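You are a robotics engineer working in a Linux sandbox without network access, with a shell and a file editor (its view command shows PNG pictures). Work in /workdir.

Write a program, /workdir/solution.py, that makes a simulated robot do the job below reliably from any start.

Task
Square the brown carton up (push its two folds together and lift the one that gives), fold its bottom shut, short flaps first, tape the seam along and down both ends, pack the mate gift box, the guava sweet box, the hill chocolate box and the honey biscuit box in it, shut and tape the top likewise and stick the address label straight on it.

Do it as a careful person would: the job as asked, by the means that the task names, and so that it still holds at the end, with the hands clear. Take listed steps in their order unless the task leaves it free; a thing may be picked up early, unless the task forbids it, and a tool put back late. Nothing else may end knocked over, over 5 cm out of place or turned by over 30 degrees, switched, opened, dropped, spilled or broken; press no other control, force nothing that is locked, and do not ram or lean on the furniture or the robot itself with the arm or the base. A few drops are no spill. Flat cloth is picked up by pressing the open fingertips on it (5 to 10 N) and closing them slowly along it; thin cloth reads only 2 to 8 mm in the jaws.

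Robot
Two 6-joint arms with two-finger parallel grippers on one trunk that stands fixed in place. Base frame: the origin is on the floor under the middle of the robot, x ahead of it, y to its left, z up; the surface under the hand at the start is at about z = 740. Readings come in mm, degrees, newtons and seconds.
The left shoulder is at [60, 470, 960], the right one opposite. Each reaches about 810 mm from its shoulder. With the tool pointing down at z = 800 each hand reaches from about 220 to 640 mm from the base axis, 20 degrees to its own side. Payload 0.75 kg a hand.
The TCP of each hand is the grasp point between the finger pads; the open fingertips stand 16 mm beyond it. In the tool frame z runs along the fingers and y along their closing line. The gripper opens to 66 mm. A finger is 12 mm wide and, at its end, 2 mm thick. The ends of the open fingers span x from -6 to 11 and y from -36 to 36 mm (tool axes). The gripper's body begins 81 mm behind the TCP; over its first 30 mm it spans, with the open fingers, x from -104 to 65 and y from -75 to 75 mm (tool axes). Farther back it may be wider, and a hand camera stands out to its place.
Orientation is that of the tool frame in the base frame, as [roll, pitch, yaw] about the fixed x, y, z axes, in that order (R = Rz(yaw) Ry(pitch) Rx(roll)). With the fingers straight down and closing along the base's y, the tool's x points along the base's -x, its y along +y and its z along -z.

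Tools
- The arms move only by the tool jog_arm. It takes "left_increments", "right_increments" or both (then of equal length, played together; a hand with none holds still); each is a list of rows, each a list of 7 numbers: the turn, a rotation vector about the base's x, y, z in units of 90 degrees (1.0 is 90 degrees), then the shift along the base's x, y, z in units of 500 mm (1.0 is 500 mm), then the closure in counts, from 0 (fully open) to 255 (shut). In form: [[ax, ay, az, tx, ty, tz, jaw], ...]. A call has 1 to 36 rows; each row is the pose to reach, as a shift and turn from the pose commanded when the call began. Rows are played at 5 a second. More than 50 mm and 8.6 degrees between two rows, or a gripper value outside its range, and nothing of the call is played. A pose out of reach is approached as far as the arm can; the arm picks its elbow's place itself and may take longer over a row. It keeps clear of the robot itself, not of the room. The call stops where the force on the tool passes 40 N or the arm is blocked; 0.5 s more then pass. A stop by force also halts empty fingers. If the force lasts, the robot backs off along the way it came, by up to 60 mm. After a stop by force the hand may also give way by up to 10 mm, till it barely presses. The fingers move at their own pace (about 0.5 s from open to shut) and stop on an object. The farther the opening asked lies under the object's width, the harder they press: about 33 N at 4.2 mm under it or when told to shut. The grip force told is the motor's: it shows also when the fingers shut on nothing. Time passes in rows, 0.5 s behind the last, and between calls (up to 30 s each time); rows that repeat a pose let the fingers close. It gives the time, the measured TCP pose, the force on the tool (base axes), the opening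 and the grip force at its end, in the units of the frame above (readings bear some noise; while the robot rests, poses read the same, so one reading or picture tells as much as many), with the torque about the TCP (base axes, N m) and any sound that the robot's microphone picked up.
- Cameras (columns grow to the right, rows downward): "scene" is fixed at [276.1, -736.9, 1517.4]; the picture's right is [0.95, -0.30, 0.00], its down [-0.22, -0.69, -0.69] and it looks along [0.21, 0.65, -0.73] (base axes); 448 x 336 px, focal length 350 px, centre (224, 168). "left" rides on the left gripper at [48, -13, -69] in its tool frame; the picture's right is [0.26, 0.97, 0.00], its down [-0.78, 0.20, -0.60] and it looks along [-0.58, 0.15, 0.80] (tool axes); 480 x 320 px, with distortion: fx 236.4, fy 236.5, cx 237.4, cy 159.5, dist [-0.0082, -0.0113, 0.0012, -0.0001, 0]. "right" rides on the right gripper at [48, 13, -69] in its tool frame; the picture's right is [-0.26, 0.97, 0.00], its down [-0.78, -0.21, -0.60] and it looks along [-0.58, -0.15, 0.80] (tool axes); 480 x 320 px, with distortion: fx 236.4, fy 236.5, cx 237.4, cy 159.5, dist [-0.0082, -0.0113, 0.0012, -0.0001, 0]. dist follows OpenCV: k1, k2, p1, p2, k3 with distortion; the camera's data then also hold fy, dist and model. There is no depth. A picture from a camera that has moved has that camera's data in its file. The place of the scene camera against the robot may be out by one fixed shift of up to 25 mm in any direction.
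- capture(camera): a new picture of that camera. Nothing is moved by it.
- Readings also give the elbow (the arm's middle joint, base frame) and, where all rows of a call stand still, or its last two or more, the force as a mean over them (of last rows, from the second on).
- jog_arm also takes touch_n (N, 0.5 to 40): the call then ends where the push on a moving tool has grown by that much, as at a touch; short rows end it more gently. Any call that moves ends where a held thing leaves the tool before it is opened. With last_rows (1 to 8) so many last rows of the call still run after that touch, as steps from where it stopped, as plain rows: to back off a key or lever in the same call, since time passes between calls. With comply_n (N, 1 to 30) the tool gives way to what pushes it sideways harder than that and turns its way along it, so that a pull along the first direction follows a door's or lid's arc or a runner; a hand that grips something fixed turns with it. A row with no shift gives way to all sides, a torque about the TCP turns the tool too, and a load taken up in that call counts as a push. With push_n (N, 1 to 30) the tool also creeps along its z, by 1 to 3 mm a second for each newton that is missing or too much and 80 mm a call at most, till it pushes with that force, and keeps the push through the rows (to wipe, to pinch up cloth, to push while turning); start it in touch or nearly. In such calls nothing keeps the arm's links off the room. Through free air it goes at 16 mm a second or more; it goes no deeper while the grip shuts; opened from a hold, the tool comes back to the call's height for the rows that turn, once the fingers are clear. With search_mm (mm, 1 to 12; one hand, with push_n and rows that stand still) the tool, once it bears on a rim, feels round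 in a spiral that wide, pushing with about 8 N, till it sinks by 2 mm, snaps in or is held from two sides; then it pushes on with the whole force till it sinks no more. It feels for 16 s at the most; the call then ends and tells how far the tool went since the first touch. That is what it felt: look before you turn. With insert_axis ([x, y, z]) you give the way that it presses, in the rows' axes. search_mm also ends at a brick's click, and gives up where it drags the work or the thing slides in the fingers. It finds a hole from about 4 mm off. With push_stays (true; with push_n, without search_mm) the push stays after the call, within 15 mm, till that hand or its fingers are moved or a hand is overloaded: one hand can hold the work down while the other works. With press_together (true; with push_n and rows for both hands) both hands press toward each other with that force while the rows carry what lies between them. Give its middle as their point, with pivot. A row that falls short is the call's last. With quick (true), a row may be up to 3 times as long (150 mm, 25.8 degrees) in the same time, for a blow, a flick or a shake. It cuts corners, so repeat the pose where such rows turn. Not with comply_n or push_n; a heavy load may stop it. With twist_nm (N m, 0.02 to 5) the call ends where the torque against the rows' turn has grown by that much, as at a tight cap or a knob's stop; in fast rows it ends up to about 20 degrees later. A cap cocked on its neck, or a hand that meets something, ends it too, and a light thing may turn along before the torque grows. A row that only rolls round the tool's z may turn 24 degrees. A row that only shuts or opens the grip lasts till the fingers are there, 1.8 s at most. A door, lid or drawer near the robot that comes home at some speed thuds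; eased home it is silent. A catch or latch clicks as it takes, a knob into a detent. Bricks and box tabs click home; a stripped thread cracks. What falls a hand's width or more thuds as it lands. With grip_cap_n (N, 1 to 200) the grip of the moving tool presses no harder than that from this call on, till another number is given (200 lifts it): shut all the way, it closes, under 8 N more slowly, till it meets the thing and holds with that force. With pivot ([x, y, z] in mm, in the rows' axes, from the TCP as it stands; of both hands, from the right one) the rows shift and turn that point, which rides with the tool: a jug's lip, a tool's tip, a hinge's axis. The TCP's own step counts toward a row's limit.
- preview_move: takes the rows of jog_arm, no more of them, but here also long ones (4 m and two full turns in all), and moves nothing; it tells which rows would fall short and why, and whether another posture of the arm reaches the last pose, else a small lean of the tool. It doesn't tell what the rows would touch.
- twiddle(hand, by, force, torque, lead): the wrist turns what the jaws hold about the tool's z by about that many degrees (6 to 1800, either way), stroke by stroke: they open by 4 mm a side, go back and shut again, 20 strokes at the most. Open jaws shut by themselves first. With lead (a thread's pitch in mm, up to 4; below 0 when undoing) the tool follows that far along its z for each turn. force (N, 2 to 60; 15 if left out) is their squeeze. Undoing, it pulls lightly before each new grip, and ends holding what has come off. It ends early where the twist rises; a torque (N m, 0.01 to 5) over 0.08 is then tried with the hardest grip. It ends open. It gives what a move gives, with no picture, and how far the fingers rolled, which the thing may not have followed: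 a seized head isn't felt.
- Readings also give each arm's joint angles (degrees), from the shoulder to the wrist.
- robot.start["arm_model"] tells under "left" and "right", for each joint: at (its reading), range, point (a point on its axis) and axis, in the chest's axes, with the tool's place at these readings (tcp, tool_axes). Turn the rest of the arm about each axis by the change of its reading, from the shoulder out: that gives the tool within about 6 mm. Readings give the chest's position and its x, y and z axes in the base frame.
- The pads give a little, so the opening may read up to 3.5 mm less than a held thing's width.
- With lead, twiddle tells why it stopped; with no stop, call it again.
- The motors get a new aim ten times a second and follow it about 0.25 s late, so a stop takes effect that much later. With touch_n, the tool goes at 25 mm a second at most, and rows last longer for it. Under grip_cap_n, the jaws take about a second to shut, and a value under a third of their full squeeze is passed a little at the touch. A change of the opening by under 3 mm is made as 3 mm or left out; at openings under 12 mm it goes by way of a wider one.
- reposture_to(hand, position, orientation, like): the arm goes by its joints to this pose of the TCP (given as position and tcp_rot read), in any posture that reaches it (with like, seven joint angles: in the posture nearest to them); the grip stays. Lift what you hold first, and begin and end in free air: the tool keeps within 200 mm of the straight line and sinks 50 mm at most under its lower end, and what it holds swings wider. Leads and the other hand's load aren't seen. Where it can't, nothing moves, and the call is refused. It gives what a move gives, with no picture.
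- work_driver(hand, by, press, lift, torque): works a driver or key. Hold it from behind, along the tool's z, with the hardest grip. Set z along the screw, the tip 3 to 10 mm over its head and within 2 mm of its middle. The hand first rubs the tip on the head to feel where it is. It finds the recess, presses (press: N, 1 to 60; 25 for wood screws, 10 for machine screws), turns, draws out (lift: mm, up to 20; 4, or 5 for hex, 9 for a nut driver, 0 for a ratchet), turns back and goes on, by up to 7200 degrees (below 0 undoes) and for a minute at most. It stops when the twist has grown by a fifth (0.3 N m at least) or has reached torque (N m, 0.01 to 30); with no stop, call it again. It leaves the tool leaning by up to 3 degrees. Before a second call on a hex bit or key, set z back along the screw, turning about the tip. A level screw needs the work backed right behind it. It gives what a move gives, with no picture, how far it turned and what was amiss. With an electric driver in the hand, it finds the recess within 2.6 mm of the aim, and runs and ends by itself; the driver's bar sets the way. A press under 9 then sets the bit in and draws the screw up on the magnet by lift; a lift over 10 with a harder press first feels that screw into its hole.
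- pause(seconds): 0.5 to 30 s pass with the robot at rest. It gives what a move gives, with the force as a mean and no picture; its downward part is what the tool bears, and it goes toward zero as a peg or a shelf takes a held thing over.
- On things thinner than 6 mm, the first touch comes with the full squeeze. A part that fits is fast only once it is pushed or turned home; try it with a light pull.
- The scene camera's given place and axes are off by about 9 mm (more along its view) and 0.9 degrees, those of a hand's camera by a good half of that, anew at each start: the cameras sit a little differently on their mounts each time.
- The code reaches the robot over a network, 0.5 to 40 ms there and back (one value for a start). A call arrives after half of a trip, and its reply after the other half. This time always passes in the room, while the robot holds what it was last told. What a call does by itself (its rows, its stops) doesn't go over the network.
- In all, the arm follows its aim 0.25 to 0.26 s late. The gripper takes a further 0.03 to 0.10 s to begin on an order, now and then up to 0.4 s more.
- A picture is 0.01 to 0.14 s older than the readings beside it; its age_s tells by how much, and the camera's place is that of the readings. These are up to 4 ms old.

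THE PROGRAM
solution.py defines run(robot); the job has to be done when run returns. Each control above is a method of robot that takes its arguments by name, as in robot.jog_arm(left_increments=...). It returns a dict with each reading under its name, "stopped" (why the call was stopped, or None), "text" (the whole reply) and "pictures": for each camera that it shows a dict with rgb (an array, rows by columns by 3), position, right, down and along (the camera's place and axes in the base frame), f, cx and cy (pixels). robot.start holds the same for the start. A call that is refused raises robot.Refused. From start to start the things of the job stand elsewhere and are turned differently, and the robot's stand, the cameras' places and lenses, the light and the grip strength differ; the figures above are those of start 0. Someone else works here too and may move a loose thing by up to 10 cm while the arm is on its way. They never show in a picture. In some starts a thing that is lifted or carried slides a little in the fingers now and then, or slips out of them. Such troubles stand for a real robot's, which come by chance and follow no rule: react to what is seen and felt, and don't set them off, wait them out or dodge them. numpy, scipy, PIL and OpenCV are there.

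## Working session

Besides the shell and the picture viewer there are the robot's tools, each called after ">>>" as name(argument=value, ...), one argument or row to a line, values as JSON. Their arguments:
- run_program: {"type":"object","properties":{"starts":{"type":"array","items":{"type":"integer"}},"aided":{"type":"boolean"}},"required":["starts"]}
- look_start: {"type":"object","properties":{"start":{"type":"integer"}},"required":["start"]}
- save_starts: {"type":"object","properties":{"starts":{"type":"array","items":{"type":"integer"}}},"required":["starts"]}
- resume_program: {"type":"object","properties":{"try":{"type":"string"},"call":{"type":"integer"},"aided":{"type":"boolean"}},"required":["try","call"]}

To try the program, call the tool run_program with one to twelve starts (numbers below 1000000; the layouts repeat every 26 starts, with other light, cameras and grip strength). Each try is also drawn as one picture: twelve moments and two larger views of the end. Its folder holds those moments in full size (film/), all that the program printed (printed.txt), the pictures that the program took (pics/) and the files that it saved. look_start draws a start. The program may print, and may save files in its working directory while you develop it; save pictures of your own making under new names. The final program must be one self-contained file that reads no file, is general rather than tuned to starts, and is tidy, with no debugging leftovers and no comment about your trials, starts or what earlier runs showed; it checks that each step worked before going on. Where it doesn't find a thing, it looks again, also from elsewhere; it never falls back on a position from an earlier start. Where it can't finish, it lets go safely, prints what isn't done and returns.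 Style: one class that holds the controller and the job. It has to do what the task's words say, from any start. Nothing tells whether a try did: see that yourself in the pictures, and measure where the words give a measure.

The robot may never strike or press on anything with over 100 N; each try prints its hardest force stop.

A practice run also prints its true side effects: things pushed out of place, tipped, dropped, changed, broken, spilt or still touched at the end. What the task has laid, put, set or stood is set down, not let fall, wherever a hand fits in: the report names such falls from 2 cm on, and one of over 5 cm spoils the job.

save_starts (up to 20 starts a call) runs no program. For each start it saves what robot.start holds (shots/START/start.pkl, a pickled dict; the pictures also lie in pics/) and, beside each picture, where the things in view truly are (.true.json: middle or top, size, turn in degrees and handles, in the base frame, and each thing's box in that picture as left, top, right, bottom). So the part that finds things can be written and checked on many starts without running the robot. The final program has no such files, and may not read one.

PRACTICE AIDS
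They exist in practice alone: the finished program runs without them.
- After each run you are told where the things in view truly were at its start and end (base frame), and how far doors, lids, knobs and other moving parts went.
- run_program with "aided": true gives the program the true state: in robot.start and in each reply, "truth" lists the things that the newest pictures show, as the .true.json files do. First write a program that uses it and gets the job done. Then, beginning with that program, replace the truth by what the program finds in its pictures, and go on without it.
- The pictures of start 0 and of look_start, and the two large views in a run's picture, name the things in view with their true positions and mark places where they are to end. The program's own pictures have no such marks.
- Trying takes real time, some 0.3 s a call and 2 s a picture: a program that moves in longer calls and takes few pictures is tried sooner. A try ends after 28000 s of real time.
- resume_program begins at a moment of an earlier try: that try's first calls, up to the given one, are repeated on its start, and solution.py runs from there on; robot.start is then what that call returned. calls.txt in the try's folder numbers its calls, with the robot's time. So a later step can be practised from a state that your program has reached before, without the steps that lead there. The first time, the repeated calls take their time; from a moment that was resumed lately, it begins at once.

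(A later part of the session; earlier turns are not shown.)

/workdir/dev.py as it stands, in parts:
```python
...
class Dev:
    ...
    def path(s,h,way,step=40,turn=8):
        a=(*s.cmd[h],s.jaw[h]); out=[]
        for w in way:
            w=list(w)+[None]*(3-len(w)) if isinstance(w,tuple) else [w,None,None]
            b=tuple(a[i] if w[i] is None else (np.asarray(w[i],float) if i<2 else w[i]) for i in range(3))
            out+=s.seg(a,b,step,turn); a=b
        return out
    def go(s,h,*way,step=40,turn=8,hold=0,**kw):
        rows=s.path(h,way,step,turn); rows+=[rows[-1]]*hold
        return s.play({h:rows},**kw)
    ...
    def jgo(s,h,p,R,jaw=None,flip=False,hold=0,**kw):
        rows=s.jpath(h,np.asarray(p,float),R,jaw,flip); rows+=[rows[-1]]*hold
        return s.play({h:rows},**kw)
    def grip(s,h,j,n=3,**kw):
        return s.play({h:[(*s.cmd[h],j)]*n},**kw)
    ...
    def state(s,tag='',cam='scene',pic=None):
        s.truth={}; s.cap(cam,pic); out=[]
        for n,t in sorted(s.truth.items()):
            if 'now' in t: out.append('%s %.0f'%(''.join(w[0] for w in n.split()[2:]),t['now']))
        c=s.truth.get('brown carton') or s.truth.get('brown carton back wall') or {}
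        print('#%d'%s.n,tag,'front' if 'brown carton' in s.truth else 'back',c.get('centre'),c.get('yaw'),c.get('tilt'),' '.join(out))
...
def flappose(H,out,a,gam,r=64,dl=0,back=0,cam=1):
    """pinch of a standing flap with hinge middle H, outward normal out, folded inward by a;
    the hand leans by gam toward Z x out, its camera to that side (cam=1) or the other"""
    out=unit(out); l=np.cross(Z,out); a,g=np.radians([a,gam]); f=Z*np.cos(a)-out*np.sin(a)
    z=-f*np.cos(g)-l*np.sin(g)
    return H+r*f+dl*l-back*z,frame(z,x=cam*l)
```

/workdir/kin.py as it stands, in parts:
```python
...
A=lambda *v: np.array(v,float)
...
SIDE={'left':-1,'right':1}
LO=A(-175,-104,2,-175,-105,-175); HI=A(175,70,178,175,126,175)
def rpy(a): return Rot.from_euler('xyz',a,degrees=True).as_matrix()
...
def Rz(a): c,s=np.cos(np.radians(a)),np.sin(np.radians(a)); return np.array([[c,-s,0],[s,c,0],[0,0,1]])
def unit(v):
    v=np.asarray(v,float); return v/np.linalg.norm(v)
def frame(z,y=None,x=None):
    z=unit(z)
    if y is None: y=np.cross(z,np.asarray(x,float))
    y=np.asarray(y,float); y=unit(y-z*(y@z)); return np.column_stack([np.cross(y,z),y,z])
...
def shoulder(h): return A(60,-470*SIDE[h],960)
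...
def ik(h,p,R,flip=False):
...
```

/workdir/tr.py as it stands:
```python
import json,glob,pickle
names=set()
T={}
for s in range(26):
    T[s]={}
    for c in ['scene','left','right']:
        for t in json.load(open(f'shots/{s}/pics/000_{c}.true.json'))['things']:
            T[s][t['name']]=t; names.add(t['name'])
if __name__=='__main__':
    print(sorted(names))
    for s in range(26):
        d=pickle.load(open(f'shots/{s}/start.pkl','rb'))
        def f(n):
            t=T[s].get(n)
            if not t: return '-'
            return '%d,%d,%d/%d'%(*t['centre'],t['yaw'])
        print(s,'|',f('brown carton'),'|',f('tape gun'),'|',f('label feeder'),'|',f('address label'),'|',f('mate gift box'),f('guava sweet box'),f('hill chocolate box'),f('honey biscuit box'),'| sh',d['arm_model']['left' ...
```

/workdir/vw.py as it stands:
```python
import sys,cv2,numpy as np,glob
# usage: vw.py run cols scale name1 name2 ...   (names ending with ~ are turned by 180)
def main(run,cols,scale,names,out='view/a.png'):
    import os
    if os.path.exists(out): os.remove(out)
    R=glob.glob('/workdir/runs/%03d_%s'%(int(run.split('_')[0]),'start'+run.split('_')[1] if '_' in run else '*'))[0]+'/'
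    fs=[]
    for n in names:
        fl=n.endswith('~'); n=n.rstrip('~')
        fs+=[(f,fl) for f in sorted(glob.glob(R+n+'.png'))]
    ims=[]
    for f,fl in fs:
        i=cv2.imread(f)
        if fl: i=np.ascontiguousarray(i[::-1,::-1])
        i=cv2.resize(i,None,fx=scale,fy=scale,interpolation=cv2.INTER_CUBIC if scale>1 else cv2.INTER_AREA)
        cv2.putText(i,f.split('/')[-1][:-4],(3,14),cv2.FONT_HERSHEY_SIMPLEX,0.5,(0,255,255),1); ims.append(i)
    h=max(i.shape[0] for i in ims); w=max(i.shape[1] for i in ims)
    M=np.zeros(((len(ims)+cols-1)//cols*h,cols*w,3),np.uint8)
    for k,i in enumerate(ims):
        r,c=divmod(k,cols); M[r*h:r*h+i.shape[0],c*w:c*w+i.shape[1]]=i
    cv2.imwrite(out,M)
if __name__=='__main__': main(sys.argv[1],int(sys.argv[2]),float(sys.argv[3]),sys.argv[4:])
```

>>> resume_program(
  try="031_start13",
  call=63,
  aided=true,
)

```text
start 13: the program ran to its end; ended at 99 s after 33 calls; force stops 0; side effects: parcel back bottom is still touched; picture: runs/034_start13/film.png
truly, at the start (base frame, mm): brown carton middle [417.0, -67.0, 742.0], turned -90.0 degrees; mate gift box middle [360.0, 134.0, 760.0], turned 50.0 degrees; brown carton inside top [372.0, -67.0, 828.0], turned -90.0 degrees; guava sweet box middle [309.0, 264.0, 757.0], turned -138.0 degrees; hill chocolate box middle [490.0, 172.0, 753.0], turned -16.0 degrees; honey biscuit box middle [434.0, 314.0, 760.0], turned -30.0 degrees; address label middle [613.0, 115.0, 815.0], turned -76.0 degrees; brown carton left bottom flap middle [327.0, -31.0, 749.0], turned to 0.0 degrees (shut 90.0, open 0.0); brown carton front bottom flap middle [323.0, -66.0, 742.0], turned to 0.0 degrees (shut 90.0, open 0.0); brown carton left wall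 middle [417.0, -32.0, 749.0], turned to 2.0 degrees (shut 90.0, open 0.0); brown carton left top flap middle [507.0, -32.0, 749.0], turned to 0.0 degrees (shut 90.0, open 0.0); brown carton back bottom flap middle [322.0, -236.0, 752.0], turned to 0.0 degrees (shut 90.0, open 0.0); brown carton front top flap middle [510.0, -68.0, 742.0], turned to 0.0 degrees (shut 90.0, open 0.0); brown carton back wall middle [416.0, -237.0, 752.0], turned to 178.0 degrees (shut 90.0, open 0.0); brown carton back top flap middle [509.0, -237.0, 752.0], turned to 0.0 degrees (shut 90.0, open 0.0); label feeder middle [638.0, 121.0, 777.0], turned -76.0 degrees
truly, at the end (base frame, mm): brown carton middle [277.0, -123.0, 881.0], turned -90.0 degrees; mate gift box middle [360.0, 134.0, 760.0], turned 50.0 degrees; brown carton inside top [365.0, -124.0, 923.0], turned -90.0 degrees; guava sweet box middle [309.0, 264.0, 757.0], turned -138.0 degrees; hill chocolate box middle [490.0, 172.0, 753.0], turned -16.0 degrees; honey biscuit box middle [434.0, 314.0, 760.0], turned -30.0 degrees; address label middle [613.0, 115.0, 815.0], turned -76.0 degrees; brown carton back bottom flap middle [452.0, -146.0, 970.0], turned to -0.6 degrees (shut 90.0, open 0.0); brown carton left bottom flap middle [366.0, -14.0, 969.0], turned to 1.5 degrees (shut 90.0, open 0.0); brown carton left wall middle [364.0, -13.0, 879.0], turned to 82.7 degrees (shut 90.0, open 0.0); brown carton right bottom flap middle [364.0, -257.0, 969.0], turned to -0.0 degrees (shut 90.0, open 0.0); brown carton back wall middle [449.0, -146.0, 876.0], turned to 97.3 degrees (shut 90.0, open 0.0); brown carton left top flap middle [362.0, -13.0, 789.0], turned to -0.0 degrees (shut 90.0, open 0.0); brown carton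 right wall middle [362.0, -257.0, 879.0], turned to 82.7 degrees (shut 90.0, open 0.0); brown carton front bottom flap middle [279.0, -123.0, 975.0], turned to -0.0 degrees (shut 90.0, open 0.0); brown carton back top flap middle [446.0, -146.0, 783.0], turned to 0.6 degrees (shut 90.0, open 0.0)
truly, parts that move: brown carton left bottom flap turns from 90 (shut) to 0 (open) degrees: 0 at the start, 0 to 2.9 on the way, 1.5 at the end; brown carton front bottom flap turns from 90 (shut) to 0 (open) degrees: 0 at the start, 0 to 0 on the way, -0 at the end; brown carton left wall turns from 90 (shut) to 0 (open) degrees: 2 at the start, 2 to 100.4 on the way, 82.7 at the end; brown carton left top flap turns from 90 (shut) to 0 (open) degrees: 0 at the start, 0 to 0 on the way, -0 at the end; brown carton back bottom flap turns from 90 (shut) to 0 (open) degrees: 0 at the start, -0.9 to 0 on the way, -0.6 at the end; brown carton front top flap turns from 90 (shut) to 0 (open) degrees: 0 at the start, 0 to 1.4 on the way, 1.4 at the end; brown carton back wall turns from 90 (shut) to 0 (open) degrees: 178 at the start, 79.6 to 178 on the way, 97.3 at the end; brown carton back top flap turns from 90 (shut) to 0 (open) degrees: 0 at the start, 0 to 1.7 on the way, 0.6 at the end
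w 74
#70  l p [365.4   7.5 984. ] e [ 1.8  2.2 -2.8] [-0.3  0.2 -0.2] F [-4.6  8.8 -2.3] w 0.0 q [ 60  28  67 -10  67  46]
#71 l front [278.0, -118.0, 880.0] -90.0 91 bbf -1 btf 2 bw 99 fbf -0 lbf 1 ltf -0 lw 81 rbf -0 rw 81
#72  l p [367.5 -23.1 984.4] e [ 1.5  0.9 -2.6] [ 0.2 -0.5 -0.5] F [-5.1 11.7 -2.1] w 0.0 q [ 64  43  40 -18  88  63]
#73 sq front [279.0, -176.0, 880.0] -90.0 91 bbf -1 btf 2 bw 80 fbf -0 lbf 3 ltf -0 lw 100 rbf -0 rtf -0 rw 100
#74  l p [364.3 -16.1 973.1] e [ -1.7  -3.2 -12.9] [ 1.1 -0.2 -0.9] F [  5.1 -10.7   1.2] w 0.0 q [ 63  33  61 -14  69  66]
   M [0.14, -0.01, -0.08]
#75 10 front [277.0, -161.0, 879.0] -90.0 91 bbf -1 btf 2 bw 84 fbf -0 lbf 3 ltf -0 lw 96 rbf -0 rtf -0 rw 96
#76  l p [364.7  -5.8 971.8] e [ -1.3  -3.7 -11.3] [ 1.  -0.2 -0.6] F [ 4.8 -9.   0.5] w 0.0 q [ 60  25  76 -10  53  67]
   M [0.11, 0.02, 0.01]
#77 20 front [276.0, -140.0, 879.0] -90.0 91 bbf -1 btf 2 bw 92 fbf -0 lbf 2 ltf -0 lw 88 rbf -0 rw 88
#78  l p [364.6   5.2 967.7] e [ -1.4  -2.8 -10.7] [ 0.6 -0.4  0.2] F [ 3.8 -7.6 -0.3] w 0.0 q [58 19 89 -5 37 66]
   M [0.1, 0.05, 0.07]
#79 30 front [278.0, -124.0, 879.0] -90.0 91 bbf -1 btf 2 bw 97 fbf -0 lbf 2 ltf -0 lw 83 rbf -0 rw 83
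#81 open front [277.0, -166.0, 881.0] -90.0 91 bbf -1 btf 1 bw 83 fbf -0 ftf 1 lbf 2 ltf -0 lw 97 rbf -0 rw 97
#83  l p [363.2  17.8 959.5] e [-2.8 -3.5 -8.8] [0.5 0.1 0.3] F [ 4.2 -7.  -1.2] w 0.0 q [ 54  15 104  25  16  41]
   M [0.08, 0.1, 0.0]
#84 45 front [277.0, -123.0, 881.0] -90.0 91 bbf -1 btf 1 bw 98 fbf -0 lbf 1 ltf -0 lw 82 rbf -0 rw 82
#85  l p [364.2  28.3 953.3] e [-1.8 -3.1 -1.7] [-0.  -0.5  0.8] F [ 2.6 -3.6  0.1] w 0.0 q [ 50  14 115 126  17 -56]
   M [0.05, 0.03, 0.11]
#86 60 front [277.0, -123.0, 881.0] -90.0 91 bbf -1 btf 1 bw 98 fbf -0 lbf 1 ltf -0 lw 82 rbf -0 rw 82
#88 open front [276.0, -132.0, 881.0] -90.0 92 bbf -1 btf 1 bw 94 fbf -0 lbf 2 ltf -0 lw 86 rbf -0 rw 86
#90  l p [363.2  34.1 943.2] e [-2.8 -3.7  3.6] [-0.5 -0.5  0.7] F [ 0.6 -1.3  2.9] w 0.0 q [ 48  20 122 148  41 -76]
   M [0.08, 0.08, 0.02]
#91 75 front [277.0, -123.0, 881.0] -90.0 91 bbf -1 btf 1 bw 97 fbf -0 lbf 2 ltf -0 lw 83 rbf -0 rw 83
#92  l p [362.8  36.8 926.2] e [-3.2 -3.2  3.2] [-0.4 -0.1  0.8] F [ 0.5 -1.   2.8] w 0.0 q [ 47  30 123 155  65 -79]
   M [0.1, 0.11, -0.03]
#93 90 front [277.0, -123.0, 881.0] -90.0 91 bbf -1 btf 1 bw 97 fbf -0 lbf 2 ltf -0 lw 83 rbf -0 rw 83
#95 open front [277.0, -123.0, 881.0] -90.0 91 bbf -1 btf 1 bw 97 fbf -0 lbf 2 ltf -0 lw 83 rbf -0 rw 83
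```

```bash
cd /workdir; python3 vw.py 34 3 1 'a?'
```

```text
(no output)
```

View /workdir/view/a.png

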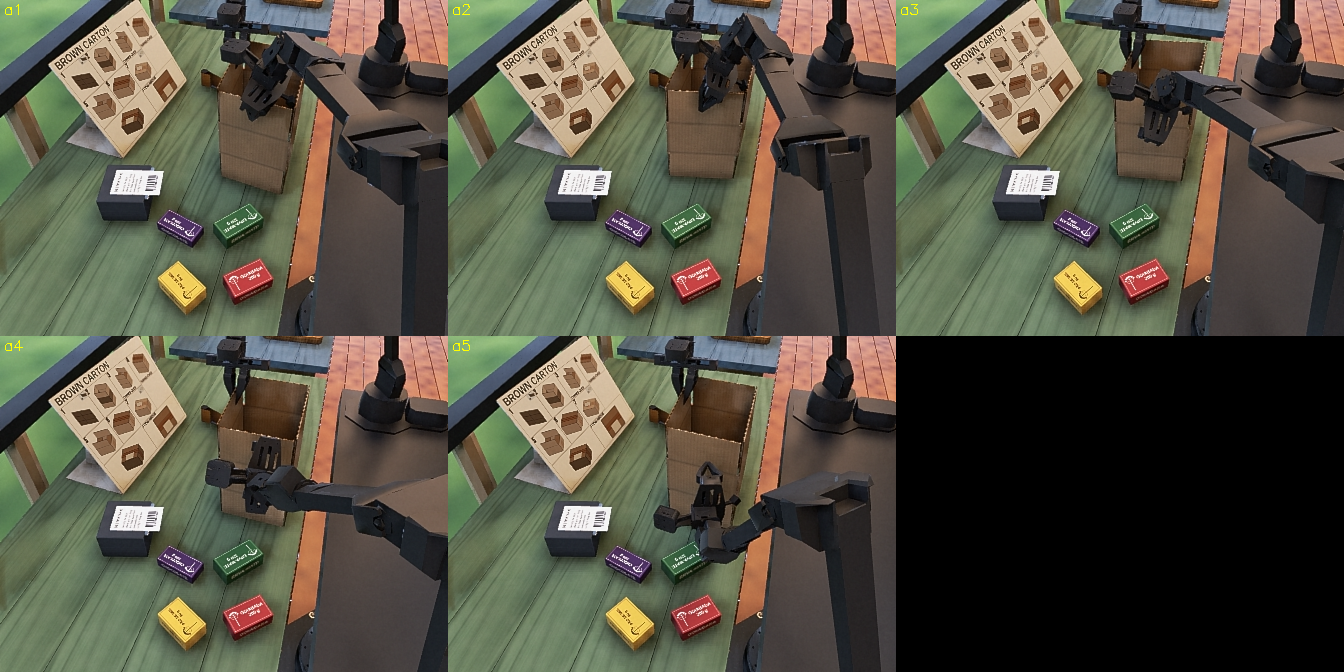

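```bash
cd /workdir; cat > solution.py <<'E'
import sys; sys.path.insert(0,'/workdir')
from dev import *
def run(robot):
    d=Dev(robot,(34,67))
    H=A(362,0,923); o=A(0.289,0.957,0)
    d.jgo('left',*flappose(H,o,-10,20,back=60),0,quiet=True)
    d.go('left',flappose(H,o,-5,20),step=15,quiet=True); d.grip('left',255,4); d.state('l',pic='a1')
    H=A(366,-24,923)
    d.go('left',flappose(H,Y,0,20),step=10,hold=2); d.state('sq',pic='a2')
    for k,aa in enumerate(((15,30),(45,60),(75,90))):
        for a in aa:
            d.go('left',flappose(H,Y,-a,20),step=10,turn=5,hold=2); print('   M',d.r['left_moment']); d.state('%d'%a)
        d.grip('left',0,4,quiet=True); d.state('open',pic='a%d'%(k+3))
        d.grip('left',255,4,quiet=True)
    d.grip('left',0,4,quiet=True); d.go('left',flappose(H,Y,-80,20,back=60),quiet=True); d.state('free',pic='a6')
E
python3 dry.py 13 34 67
```

```text
calls 30 time 25 pics 12
```

>>> resume_program(
  try="034_start13",
  call=67,
  aided=true,
)

```text
start 13: the program ran to its end; ended at 102 s after 30 calls; force stops 0; side effects: parcel left bottom is still touched; parcel back bottom is still touched; picture: runs/035_start13/film.png
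truly, at the start (base frame, mm): brown carton middle [417.0, -67.0, 742.0], turned -90.0 degrees; mate gift box middle [360.0, 134.0, 760.0], turned 50.0 degrees; brown carton inside top [372.0, -67.0, 828.0], turned -90.0 degrees; guava sweet box middle [309.0, 264.0, 757.0], turned -138.0 degrees; hill chocolate box middle [490.0, 172.0, 753.0], turned -16.0 degrees; honey biscuit box middle [434.0, 314.0, 760.0], turned -30.0 degrees; address label middle [613.0, 115.0, 815.0], turned -76.0 degrees; brown carton left bottom flap middle [327.0, -31.0, 749.0], turned to 0.0 degrees (shut 90.0, open 0.0); brown carton front bottom flap middle [323.0, -66.0, 742.0], turned to 0.0 degrees (shut 90.0, open 0.0); brown carton left wall middle [417.0, -32.0, 749.0], turned to 2.0 degrees (shut 90.0, open 0.0); brown carton left top flap middle [507.0, -32.0, 749.0], turned to 0.0 degrees (shut 90.0, open 0.0); brown carton back bottom flap middle [322.0, -236.0, 752.0], turned to 0.0 degrees (shut 90.0, open 0.0); brown carton front top flap middle [510.0, -68.0, 742.0], turned to 0.0 degrees (shut 90.0, open 0.0); brown carton back wall middle [416.0, -237.0, 752.0], turned to 178.0 degrees (shut 90.0, open 0.0); brown carton back top flap middle [509.0, -237.0, 752.0], turned to 0.0 degrees (shut 90.0, open 0.0); label feeder middle [638.0, 121.0, 777.0], turned -76.0 degrees
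truly, at the end (base frame, mm): brown carton middle [278.0, -109.0, 880.0], turned -90.0 degrees; mate gift box middle [360.0, 134.0, 760.0], turned 50.0 degrees; brown carton inside top [366.0, -109.0, 923.0], turned -90.0 degrees; guava sweet box middle [309.0, 264.0, 757.0], turned -138.0 degrees; hill chocolate box middle [490.0, 172.0, 753.0], turned -16.0 degrees; honey biscuit box middle [434.0, 314.0, 760.0], turned -30.0 degrees; address label middle [613.0, 115.0, 815.0], turned -76.0 degrees; brown carton back bottom flap middle [451.0, -146.0, 970.0], turned to -1.3 degrees (shut 90.0, open 0.0); brown carton left bottom flap middle [373.0, 29.0, 950.0], turned to -54.7 degrees (shut 90.0, open 0.0); brown carton right bottom flap middle [365.0, -249.0, 968.0], turned to -0.0 degrees (shut 90.0, open 0.0); brown carton left wall middle [363.0, -6.0, 878.0], turned to 77.4 degrees (shut 90.0, open 0.0); brown carton back wall middle [448.0, -146.0, 876.0], turned to 102.6 degrees (shut 90.0, open 0.0); brown carton right wall middle [363.0, -249.0, 878.0], turned to 77.4 degrees (shut 90.0, open 0.0); brown carton left top flap middle [362.0, -6.0, 788.0], turned to -0.0 degrees (shut 90.0, open 0.0); brown carton front bottom flap middle [280.0, -109.0, 974.0], turned to -0.0 degrees (shut 90.0, open 0.0); brown carton back top flap middle [444.0, -146.0, 783.0], turned to 3.0 degrees (shut 90.0, open 0.0)
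truly, parts that move: brown carton left bottom flap turns from 90 (shut) to 0 (open) degrees: 0 at the start, -87.3 to 1.2 on the way, -54.7 at the end; brown carton front bottom flap turns from 90 (shut) to 0 (open) degrees: 0 at the start, 0 to 0 on the way, -0 at the end; brown carton left wall turns from 90 (shut) to 0 (open) degrees: 2 at the start, 2 to 92.1 on the way, 77.4 at the end; brown carton left top flap turns from 90 (shut) to 0 (open) degrees: 0 at the start, 0 to 0 on the way, -0 at the end; brown carton back bottom flap turns from 90 (shut) to 0 (open) degrees: 0 at the start, -2.2 to 1.3 on the way, -1.3 at the end; brown carton front top flap turns from 90 (shut) to 0 (open) degrees: 0 at the start, 0 to 0 on the way, 0 at the end; brown carton back wall turns from 90 (shut) to 0 (open) degrees: 178 at the start, 87.9 to 178 on the way, 102.6 at the end; brown carton back top flap turns from 90 (shut) to 0 (open) degrees: 0 at the start, -0.6 to 3.3 on the way, 3 at the end
#70  l p [364.    6.4 984. ] e [ 0.4  1.1 -2.8] [-0.  -0.2 -0.5] F [-3.6  6.5 -0.9] w 2.5 q [ 60  28  67 -11  67  47]
#71 l front [284.0, -94.0, 879.0] -90.0 91 bbf -1 btf 1 bw 107 fbf -0 lbf -3 ltf -0 lw 73 rbf -0 rw 73
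#72  l p [363.3 -25.3 981.8] e [-2.7 -1.3 -5.2] [ 0.3  0.2 -1.1] F [-6.  11.4 -0.2] w 2.5 q [ 64  44  40 -18  88  63]
#73 sq front [278.0, -146.0, 878.0] -92.0 91 bbf -1 btf 2 bw 88 fbf -0 lbf 1 ltf -0 lw 92 rbf -0 rtf -0 rw 92
#74  l p [363.3 -11.8 981.5] e [-2.7 -4.4 -3.3] [ 0.1 -1.  -1. ] F [ 2.9 -7.6  4.6] w 2.8 q [ 62  28  69 -13  61  67]
   M [0.31, 0.02, 0.06]
#75 15 front [279.0, -147.0, 876.0] -92.0 90 bbf -1 btf 3 bw 88 fbf -0 lbf -11 ltf -0 lw 92 rbf -0 rtf -0 rw 92
#76  l p [366.2   4.  979.6] e [ 0.2 -4.   1.2] [-0.2 -1.1 -0.1] F [ 2.3 -5.3  5.2] w 3.0 q [58 18 88 -5 37 65]
   M [0.25, -0.15, 0.14]
#77 30 front [279.0, -146.0, 876.0] -92.0 90 bbf -1 btf 3 bw 88 fbf -0 lbf -24 ltf -0 lw 92 rbf -0 rtf -0 rw 92
#79 open front [281.0, -114.0, 877.0] -92.0 90 bbf -1 btf 2 bw 99 fbf -0 lbf -8 ltf -0 lw 81 rbf -0 rw 81
#81  l p [367.9  19.3 967.2] e [ 1.9 -2.  -1.1] [-0.1 -1.2  0.4] F [ 3.1 -4.2  3.3] w 3.0 q [ 53  14 104  24  15  41]
   M [0.27, -0.03, -0.02]
#82 45 front [278.0, -140.0, 876.0] -92.0 90 bbf -2 btf 2 bw 91 fbf -0 lbf -39 ltf -0 lw 89 rbf -0 rw 89
#83  l p [369.6  33.6 954.6] e [ 3.6  2.2 -0.4] [ 0.4 -0.9  1.4] F [0.5 0.8 2.1] w 3.2 q [ 50  14 115 125  17 -56]
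   M [0.47, -0.1, 0.24]
#84 60 front [276.0, -141.0, 879.0] -91.0 91 bbf -1 btf -1 bw 91 fbf -0 lbf -54 ltf -0 lw 89 rbf -0 rw 89
#86 open front [279.0, -120.0, 877.0] -91.0 90 bbf -2 btf 1 bw 98 fbf -0 lbf -25 ltf -0 lw 82 rbf -0 rw 82
#88  l p [370.5  40.  941.1] e [4.5 2.2 1.5] [-0.1 -0.3  1.9] F [2.1 0.1 2.6] w 3.2 q [ 47  20 122 148  41 -76]
   M [0.36, 0.12, 0.17]
#89 75 front [275.0, -132.0, 885.0] -90.0 93 bbf 0 btf 1 bw 94 fbf -0 lbf -70 ltf -0 lw 86 rbf -0 rw 86
#90  l p [370.1  41.1 926. ] e [4.1 1.1 3. ] [-0.2  0.   2.1] F [ 1.9 -0.5  3. ] w 3.0 q [ 46  30 123 156  65 -79]
   M [0.31, 0.18, -0.04]
#91 90 front [274.0, -135.0, 882.0] -90.0 92 bbf -1 btf 2 bw 94 fbf -0 lbf -87 ltf -0 lw 86 rbf -0 rw 86
#93 open front [275.0, -129.0, 881.0] -90.0 92 bbf -1 btf 2 bw 96 fbf -0 lbf -64 ltf -0 lw 84 rbf -0 rw 84
#97 free front [278.0, -109.0, 880.0] -90.0 91 bbf -1 btf 3 bw 103 fbf -0 lbf -55 ltf -0 lw 77 rbf -0 rw 77
```

```bash
cd /workdir; cat > solution.py <<'E'
import sys; sys.path.insert(0,'/workdir')
from dev import *
c=A(370,-140,0); l=unit(A(-1,1,0)); n=unit(A(1,1,0))
def wipe(out,a,r=52,off=0,dz=0):
    """open, nearly upright hand: its outer fingertip on a short flap"""
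    a=np.radians(a); f=Z*np.cos(a)-out*np.sin(a); nn=out*np.cos(a)+Z*np.sin(a)
    R=frame(-Z*np.cos(0.2)+n*np.sin(0.2),x=-n)
    return (c+Z*(923+dz)+122*out+20*n+r*f+(2+off)*nn-33*out-R@A(0,0,16),R,0)
def run(robot):
    d=Dev(robot,(31,52))
    B=c+87*n+Z*927
    hold=lambda dz,**k: flappose(B+Z*dz,n,0,-20,dl=-10,cam=-1,**k)
    d.go('right',hold(45),step=20,turn=6,hold=2); d.state('over')
    d.go('right',hold(0),step=8,hold=2); d.state('down')
    lp=lambda **k: flappose(B,n,0,45,dl=85,cam=-1,**k)
    d.jgo('left',*lp(back=70),0,quiet=True)
    d.go('left',lp(),step=15,quiet=True); d.grip('left',255,4); d.state('l',pic='a1')
    d.grip('right',0,3,quiet=True); d.go('right',hold(0,back=55),quiet=True)
    H=c-122*l+Z*923; o=Rz(-17)@-l; H0=B-4*Z-122*l-86.5*(Rz(-17)@n)
    sp=lambda H,o,a,**k: flappose(H,o,a,-10,dl=20,cam=-1,**k)
    d.go('right',sp(H0,o,0,back=55),quiet=True); d.go('right',sp(H0,o,0),step=15,quiet=True); d.grip('right',255,4); d.state('r')
    d.go('right',sp(H,-l,0),step=8,turn=4,hold=1); d.state('sq',pic='a2')
    d.go('right',*[sp(H,-l,a) for a in (15,30,45)],step=8,turn=5,hold=1); d.state('45',pic='a3')
    d.grip('right',0,3,quiet=True)
    d.go('right',wipe(-l,30),step=10); d.state('open')
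    d.go('right',*[wipe(-l,a) for a in (45,60,75,90)],step=8,hold=1); d.state('90')
    d.go('right',*[wipe(-l,a) for a in (105,120,135)],step=8,hold=1); d.state('135',pic='a4')
    d.go('right',wipe(-l,110,dz=140),step=25); d.state('up',pic='a5')
E
python3 dry.py 13 31 52
```

```text
DRY: out of reach in call 10 right [ 452.  -99. 1043.] None
calls 27 time 35 pics 10
```

```bash
cd /workdir; ls runs | tail -3; sed -i "s/d.go('right',hold(0,back=55),quiet=True)/d.go('right',flappose(B,n,5,-32,dl=-15,cam=-1,back=50),quiet=True)/" solution.py; python3 dry.py 13 31 52
```

```text
033_start13
034_start13
035_start13

calls 27 time 35 pics 10
```

>>> resume_program(
  try="031_start13",
  call=52,
  aided=true,
)

```text
start 13: the program crashed; ended at 61 s after 1 calls; force stops 0; side effects: parcel back bottom is still touched; picture: runs/036_start13/film.png
truly, at the start (base frame, mm): brown carton middle [417.0, -67.0, 742.0], turned -90.0 degrees; mate gift box middle [360.0, 134.0, 760.0], turned 50.0 degrees; brown carton inside top [372.0, -67.0, 828.0], turned -90.0 degrees; guava sweet box middle [309.0, 264.0, 757.0], turned -138.0 degrees; hill chocolate box middle [490.0, 172.0, 753.0], turned -16.0 degrees; honey biscuit box middle [434.0, 314.0, 760.0], turned -30.0 degrees; address label middle [613.0, 115.0, 815.0], turned -76.0 degrees; brown carton left bottom flap middle [327.0, -31.0, 749.0], turned to 0.0 degrees (shut 90.0, open 0.0); brown carton front bottom flap middle [323.0, -66.0, 742.0], turned to 0.0 degrees (shut 90.0, open 0.0); brown carton left wall middle [417.0, -32.0, 749.0], turned to 2.0 degrees (shut 90.0, open 0.0); brown carton left top flap middle [507.0, -32.0, 749.0], turned to 0.0 degrees (shut 90.0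, open 0.0); brown carton back bottom flap middle [322.0, -236.0, 752.0], turned to 0.0 degrees (shut 90.0, open 0.0); brown carton front top flap middle [510.0, -68.0, 742.0], turned to 0.0 degrees (shut 90.0, open 0.0); brown carton back wall middle [416.0, -237.0, 752.0], turned to 178.0 degrees (shut 90.0, open 0.0); brown carton back top flap middle [509.0, -237.0, 752.0], turned to 0.0 degrees (shut 90.0, open 0.0); label feeder middle [638.0, 121.0, 777.0], turned -76.0 degrees
truly, at the end (base frame, mm): brown carton middle [279.0, -155.0, 909.0], turned -52.0 degrees; mate gift box middle [360.0, 134.0, 760.0], turned 50.0 degrees; brown carton inside top [346.0, -101.0, 955.0], turned -52.0 degrees; guava sweet box middle [309.0, 264.0, 757.0], turned -138.0 degrees; hill chocolate box middle [490.0, 172.0, 753.0], turned -16.0 degrees; honey biscuit box middle [434.0, 314.0, 760.0], turned -30.0 degrees; address label middle [613.0, 115.0, 815.0], turned -76.0 degrees; brown carton back bottom flap middle [440.0, -88.0, 1006.0], turned to -3.3 degrees (shut 90.0, open 0.0); brown carton back wall middle [441.0, -91.0, 913.0], turned to 106.8 degrees (shut 90.0, open 0.0); brown carton right bottom flap middle [432.0, -218.0, 1004.0], turned to -0.0 degrees (shut 90.0, open 0.0); brown carton right wall middle [435.0, -219.0, 914.0], turned to 73.2 degrees (shut 90.0, open 0.0); brown carton left bottom flap middle [283.0, -25.0, 997.0], turned to -0.0 degrees (shut 90.0, open 0.0); brown carton front bottom flap middle [277.0, -154.0, 1002.0], turned to 0.0 degrees (shut 90.0, open 0.0); brown carton left wall middle [285.0, -26.0, 907.0], turned to 73.2 degrees (shut 90.0, open 0.0); brown carton back top flap middle [443.0, -92.0, 819.0], turned to 0.1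 degrees (shut 90.0, open 0.0); brown carton right top flap middle [437.0, -220.0, 824.0], turned to -0.0 degrees (shut 90.0, open 0.0)
truly, parts that move: brown carton left bottom flap turns from 90 (shut) to 0 (open) degrees: 0 at the start, 0 to 0 on the way, -0 at the end; brown carton front bottom flap turns from 90 (shut) to 0 (open) degrees: 0 at the start, 0 to 0 on the way, 0 at the end; brown carton left wall turns from 90 (shut) to 0 (open) degrees: 2 at the start, 2 to 73.8 on the way, 73.2 at the end; brown carton left top flap turns from 90 (shut) to 0 (open) degrees: 0 at the start, 0 to 0 on the way, -0 at the end; brown carton back bottom flap turns from 90 (shut) to 0 (open) degrees: 0 at the start, -3.3 to 0.1 on the way, -3.3 at the end; brown carton front top flap turns from 90 (shut) to 0 (open) degrees: 0 at the start, 0 to 0 on the way, 0 at the end; brown carton back wall turns from 90 (shut) to 0 (open) degrees: 178 at the start, 106.2 to 178 on the way, 106.8 at the end; brown carton back top flap turns from 90 (shut) to 0 (open) degrees: 0 at the start, 0 to 0.1 on the way, 0.1 at the end
   ['right hand out of reach, approached as far as the arm can: row 8 (row 8: the arm is stretched; short by 8.0 mm and 5.0 degrees)']
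Traceback (most recent call last):
  File "solution.py", line 13, in run
    d.go('right',hold(45),step=20,turn=6,hold=2); d.state('over')
    ~~~~^^^^^^^^^^^^^^^^^^^^^^^^^^^^^^^^^^^^^^^^
  File "/workdir/dev.py", line 80, in go
    return s.play({h:rows},**kw)
           ~~~~~~^^^^^^^^^^^^^^^
  File "/workdir/dev.py", line 60, in play
    if any('out of reach' in l for l in extra): raise RuntimeError('out of reach')
                                                ^^^^^^^^^^^^^^^^^^^^^^^^^^^^^^^^^^
RuntimeError: out of reach
```

```bash
cd /workdir; python3 vw.py 36 3 1.2 'a?'
```

```text
Traceback (most recent call last):
  File "/workdir/vw.py", line 22, in <module>
    if __name__=='__main__': main(sys.argv[1],int(sys.argv[2]),float(sys.argv[3]),sys.argv[4:])
                             ~~~~^^^^^^^^^^^^^^^^^^^^^^^^^^^^^^^^^^^^^^^^^^^^^^^^^^^^^^^^^^^^^^
  File "/workdir/vw.py", line 17, in main
    h=max(i.shape[0] for i in ims); w=max(i.shape[1] for i in ims)
ValueError: max() iterable argument is empty
```

View /workdir/view/a.png

```text
The path /workdir/view/a.png does not exist. Please provide a valid path.
```

```bash
cd /workdir; python3 - <<'E'
from kin import *
import dev
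c=A(370,-140,0); n=unit(A(1,1,0))
p,R=dev.flappose(c+87*n+Z*972,n,0,-20,dl=-10,cam=-1); print(ik('right',p,R),np.linalg.norm(p-R@Z*L3-shoulder('right')))
E
sed -i 's/^LO=A(-175,-104,2,/LO=A(-175,-104,33,/' kin.py
sed -i "s/c=A(370,-140,0)/c=A(355,-150,0)/; s/d.go('right',hold(45),step=20,turn=6,hold=2)/d.go('right',hold(25),step=20,turn=6,hold=2)/" solution.py; python3 dry.py 13 31 52
```

```text
[ 38.2  48.2  20.6  21.5 112.2 -88.8] 603.9400935666167

calls 27 time 35 pics 10
```

>>> resume_program(
  try="031_start13",
  call=52,
  aided=true,
)

```text
start 13: the program ran to its end; ended at 96 s after 27 calls; force stops 0; side effects: parcel is still touched; parcel back bottom is still touched; picture: runs/037_start13/film.png
truly, at the start (base frame, mm): brown carton middle [417.0, -67.0, 742.0], turned -90.0 degrees; mate gift box middle [360.0, 134.0, 760.0], turned 50.0 degrees; brown carton inside top [372.0, -67.0, 828.0], turned -90.0 degrees; guava sweet box middle [309.0, 264.0, 757.0], turned -138.0 degrees; hill chocolate box middle [490.0, 172.0, 753.0], turned -16.0 degrees; honey biscuit box middle [434.0, 314.0, 760.0], turned -30.0 degrees; address label middle [613.0, 115.0, 815.0], turned -76.0 degrees; brown carton left bottom flap middle [327.0, -31.0, 749.0], turned to 0.0 degrees (shut 90.0, open 0.0); brown carton front bottom flap middle [323.0, -66.0, 742.0], turned to 0.0 degrees (shut 90.0, open 0.0); brown carton left wall middle [417.0, -32.0, 749.0], turned to 2.0 degrees (shut 90.0, open 0.0); brown carton left top flap middle [507.0, -32.0, 749.0], turned to 0.0 degrees (shut 90.0, open 0.0); brown carton back bottom flap middle [322.0, -236.0, 752.0], turned to 0.0 degrees (shut 90.0, open 0.0); brown carton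 front top flap middle [510.0, -68.0, 742.0], turned to 0.0 degrees (shut 90.0, open 0.0); brown carton back wall middle [416.0, -237.0, 752.0], turned to 178.0 degrees (shut 90.0, open 0.0); brown carton back top flap middle [509.0, -237.0, 752.0], turned to 0.0 degrees (shut 90.0, open 0.0); label feeder middle [638.0, 121.0, 777.0], turned -76.0 degrees
truly, at the end (base frame, mm): brown carton middle [259.0, -131.0, 884.0], turned -44.0 degrees; mate gift box middle [360.0, 134.0, 760.0], turned 50.0 degrees; brown carton inside top [318.0, -64.0, 924.0], turned -44.0 degrees; guava sweet box middle [309.0, 264.0, 757.0], turned -138.0 degrees; hill chocolate box middle [490.0, 172.0, 753.0], turned -16.0 degrees; honey biscuit box middle [434.0, 314.0, 760.0], turned -30.0 degrees; address label middle [613.0, 115.0, 815.0], turned -76.0 degrees; brown carton right bottom flap middle [426.0, -192.0, 989.0], turned to -0.5 degrees (shut 90.0, open 0.0); brown carton back bottom flap middle [423.0, -94.0, 981.0], turned to 4.2 degrees (shut 90.0, open 0.0); brown carton left bottom flap middle [254.0, -20.0, 962.0], turned to -1.3 degrees (shut 90.0, open 0.0); brown carton front bottom flap middle [254.0, -121.0, 977.0], turned to -1.2 degrees (shut 90.0, open 0.0); brown carton back wall middle [430.0, -102.0, 888.0], turned to 127.0 degrees (shut 90.0, open 0.0); brown carton right wall middle [431.0, -201.0, 899.0], turned to 53.0 degrees (shut 90.0, open 0.0); brown carton left wall middle [258.0, -31.0, 873.0], turned to 53.0 degrees (shut 90.0, open 0.0); brown carton back top flap middle [433.0, -113.0, 795.0], turned to 0.9 degrees (shut 90.0, open 0.0); brown carton left top flap middle [262.0, -41.0, 783.0], turned to -0.8 degrees (shut 90.0, open 0.0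)
truly, parts that move: brown carton left bottom flap turns from 90 (shut) to 0 (open) degrees: 0 at the start, -6 to 1.5 on the way, -1.3 at the end; brown carton front bottom flap turns from 90 (shut) to 0 (open) degrees: 0 at the start, -1.2 to 0 on the way, -1.2 at the end; brown carton left wall turns from 90 (shut) to 0 (open) degrees: 2 at the start, 2 to 84.4 on the way, 53 at the end; brown carton left top flap turns from 90 (shut) to 0 (open) degrees: 0 at the start, -0.8 to 0 on the way, -0.8 at the end; brown carton back bottom flap turns from 90 (shut) to 0 (open) degrees: 0 at the start, -3.3 to 4.2 on the way, 4.2 at the end; brown carton front top flap turns from 90 (shut) to 0 (open) degrees: 0 at the start, -6.8 to 1 on the way, -1.4 at the end; brown carton back wall turns from 90 (shut) to 0 (open) degrees: 178 at the start, 95.6 to 178 on the way, 127 at the end; brown carton back top flap turns from 90 (shut) to 0 (open) degrees: 0 at the start, -0.6 to 7.1 on the way, 0.9 at the end
#53  r p [ 427.3  -95.  1010.4] e [ 3.7  0.6 -5.6] [-1.3  2.7  0.3] F [-9.8 -7.7 -4.8] w 2.5 q [ 38  41  39  21 104 -92]
#54 over front [269.0, -173.0, 886.0] -47.0 89 bbf -3 btf 0 bw 107 fbf 0 lbf -0 lw 73 rbf -0 rtf -0 rw 73
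#55  r p [428.1 -93.8 996.2] e [4.5 1.8 5.2] [-0.   1.8  0.3] F [ 7.3  4.  12.3] w 2.5 q [ 38  39  45  21  99 -94]
#56 down front [268.0, -170.0, 877.0] -47.0 90 bbf -2 btf 0 bw 107 fbf 0 lbf -0 lw 73 rbf -0 rtf -0 rw 73
#59  l p [362.6 -25.1 994.8] e [6.2 3.3 3.8] [2.3 0.5 1.7] F [-1.4  5.2  4.1] w 3.0 q [  64   21   85  -25   36 -145]
#60 l front [269.0, -168.0, 877.0] -47.0 90 bbf 0 btf 1 bw 107 fbf 0 lbf -3 ltf -0 lw 73 rbf -0 rw 73
#65  r p [ 450.4 -209.8  987.8] e [ 6.3 -3.8  0.8] [ 1.1  0.2 -0.3] F [ 0.7 -1.6  2.5] w 2.8 q [34 15 84  0 70  6]
#66 r front [262.0, -169.0, 877.0] -45.0 90 bbf 3 btf 1 bw 111 fbf 0 lbf -3 lw 69 rbf -1 rtf -0 rw 69
#67  r p [ 458.  -222.7  986.8] e [ 2.6 -0.6 -0.2] [ 1.3  0.7 -0.7] F [-4.  -2.4  0.3] w 3.0 q [ 30  16  84   4  71 -15]
#68 sq front [284.0, -205.0, 877.0] -46.0 90 bbf 3 btf 1 bw 96 fbf 0 ftf 0 lbf -6 ltf -0 lw 84 rbf -1 rw 84
#69  r p [ 451.8 -219.2  983.8] e [ 28.4 -29.1  15.5] [ 2.2 -0.7 -4.1] F [10.7 -8.4 13. ] w 31.5 q [ 50  17  93 -48  71  23]
#70 45 front [276.0, -199.0, 877.0] -46.0 90 bbf 3 btf -1 bw 98 fbf 0 ftf 1 lbf -5 ltf -0 lw 82 rbf 2 rw 82
#72  r p [ 418.6 -190.2  977.1] e [ 5.9 -6.3 -7.6] [-0.2  1.  -0.1] F [ 0.8 -4.4 -1.8] w 66.0 q [37 13 89  2 67 -8]
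#73 open front [259.0, -166.0, 877.0] -45.0 90 bbf 2 btf 0 bw 111 fbf 0 lbf -3 lw 69 rbf 1 rtf -0 rw 69
#74  r p [ 415.7 -184.5  946.5] e [ 22.6 -20.2   5.8] [ 0.7 -0.7 -2. ] F [ 6.9 -7.6  7.1] w 66.0 q [38 14 95  1 59 -5]
#75 90 front [263.0, -157.0, 877.0] -42.0 90 bbf 3 btf 1 bw 116 fbf 0 ftf -1 lbf -4 lw 64 rbf 1 rtf -0
#76  r p [ 425.6 -176.4  941.9] e [22.8 -2.4 38.6] [ 3.6 -3.8 -1. ] F [ 2.9 -2.7 35.9] w 66.0 q [38 14 96  2 53 -7]
#77 135 front [268.0, -150.0, 876.0] -41.0 90 bbf 4 btf 7 bw 117 fbf -1 ftf -7 lbf -4 ltf -0 lw 63 rbf -1
#78  r p [ 402.1 -169.6 1047.3] e [  7.3  -3.6 -15.5] [-0.4  2.2  0. ] F [ 1.3 -0.1 -3.2] w 65.8 q [40 12 77  2 81 -5]
#79 up front [259.0, -131.0, 884.0] -44.0 93 bbf 4 btf 1 bw 127 fbf -1 lbf -1 ltf -1 lw 53 rbf -0 rw 53
```

```bash
cd /workdir; python3 vw.py 37 3 1.2 'a?'
```

```text
(no output)
```

View /workdir/view/a.png

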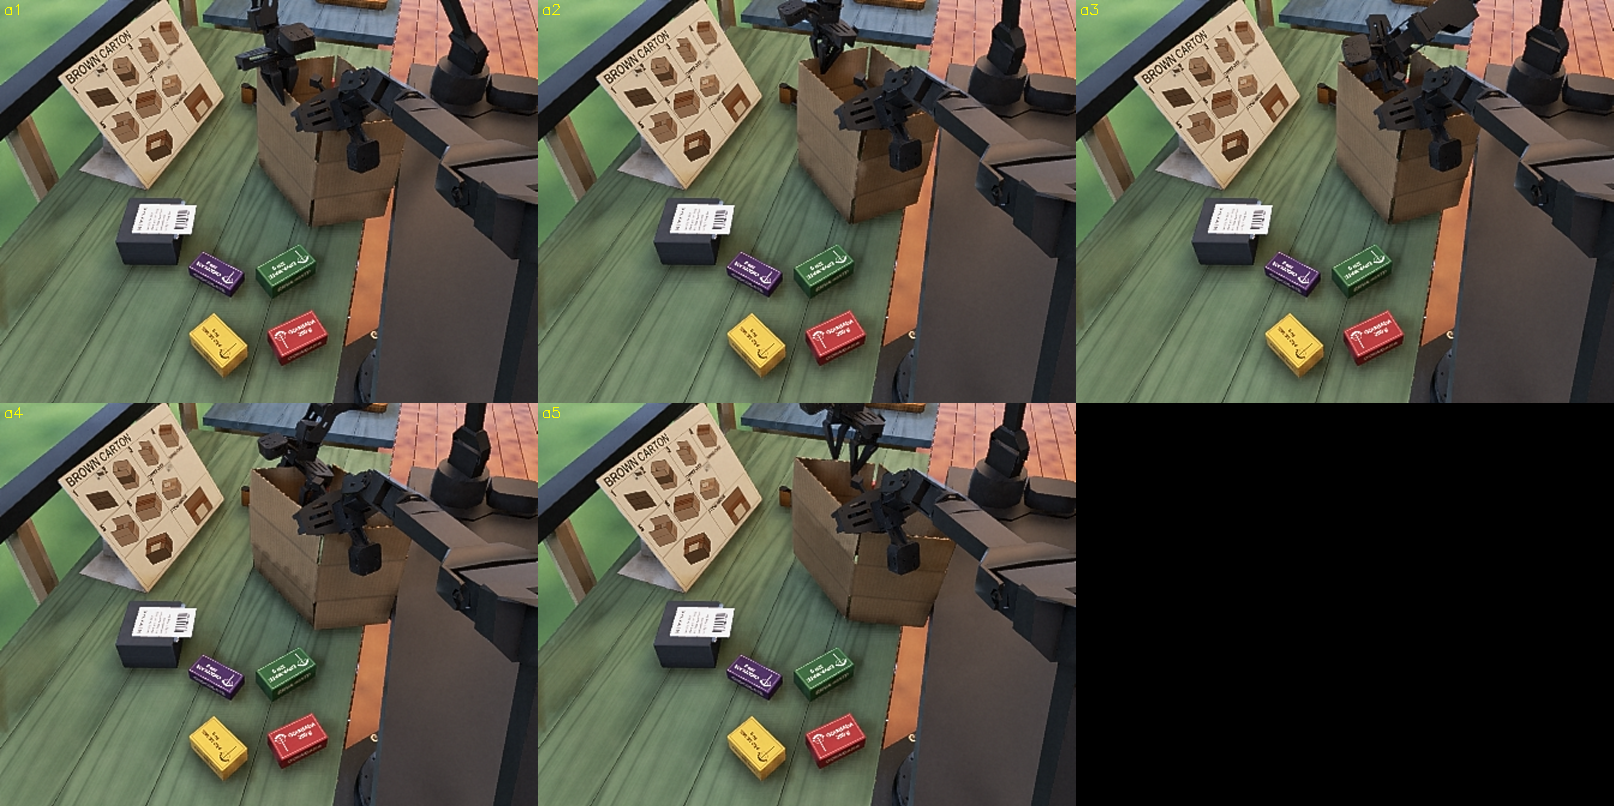

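```bash
cd /workdir; cat > solution.py <<'E'
import sys; sys.path.insert(0,'/workdir')
from dev import *
c=A(355,-150,0); l=unit(A(-1,1,0)); n=unit(A(1,1,0))
def wipe(out,a,r=52,off=0,dz=0):
    """open, nearly upright hand: its outer fingertip on a short flap"""
    a=np.radians(a); f=Z*np.cos(a)-out*np.sin(a); nn=out*np.cos(a)+Z*np.sin(a)
    R=frame(-Z*np.cos(0.2)+n*np.sin(0.2),x=-n)
    return (c+Z*(923+dz)+122*out+20*n+r*f+(2+off)*nn-33*out-R@A(0,0,16),R,0)
def run(robot):
    d=Dev(robot,(37,56))
    B=c+87*n+Z*927
    lp=lambda a,**k: flappose(B,n,a,35,dl=62,cam=-1,**k)
    d.jgo('left',*lp(0,back=60),0,quiet=True)
    d.go('left',lp(0),step=15,quiet=True); d.grip('left',255,4); d.state('l')
    d.grip('right',0,3,quiet=True); d.go('right',flappose(B,n,5,-32,dl=-15,cam=-1,back=50),quiet=True)
    d.go('left',lp(-15),quiet=True); d.state('out')
    H=c-122*l+Z*923; o=Rz(-17)@-l; H0=B-4*Z-122*l-86.5*(Rz(-17)@n)
    sp=lambda H,o,a,**k: flappose(H,o,a,-10,dl=20,cam=-1,**k)
    d.go('right',sp(H0,o,0,back=55),quiet=True); d.go('right',sp(H0,o,0),step=15,quiet=True); d.grip('right',255,4); d.state('r')
    H=H-6*l
    d.go('right',sp(H,-l,0),step=8,turn=4,hold=1); d.state('sq',pic='a2')
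    for a in (15,30,45):
        d.go('right',sp(H,-l,a),step=8,turn=5,hold=1); d.state('%d'%a)
        if d.r['right_grip_width']>8: return
    d.grip('right',0,3,quiet=True)
    d.go('right',wipe(-l,30),step=10); d.state('open')
    d.go('right',*[wipe(-l,a) for a in (45,60,75,90)],step=8,hold=1); d.state('90')
    d.go('right',*[wipe(-l,a) for a in (105,120,135)],step=8,hold=1); d.state('135',pic='a4')
    d.go('right',wipe(-l,110,dz=140),step=25); d.state('up',pic='a5')
E
python3 dry.py 13 37 56
```

```text
calls 29 time 33 pics 11
```

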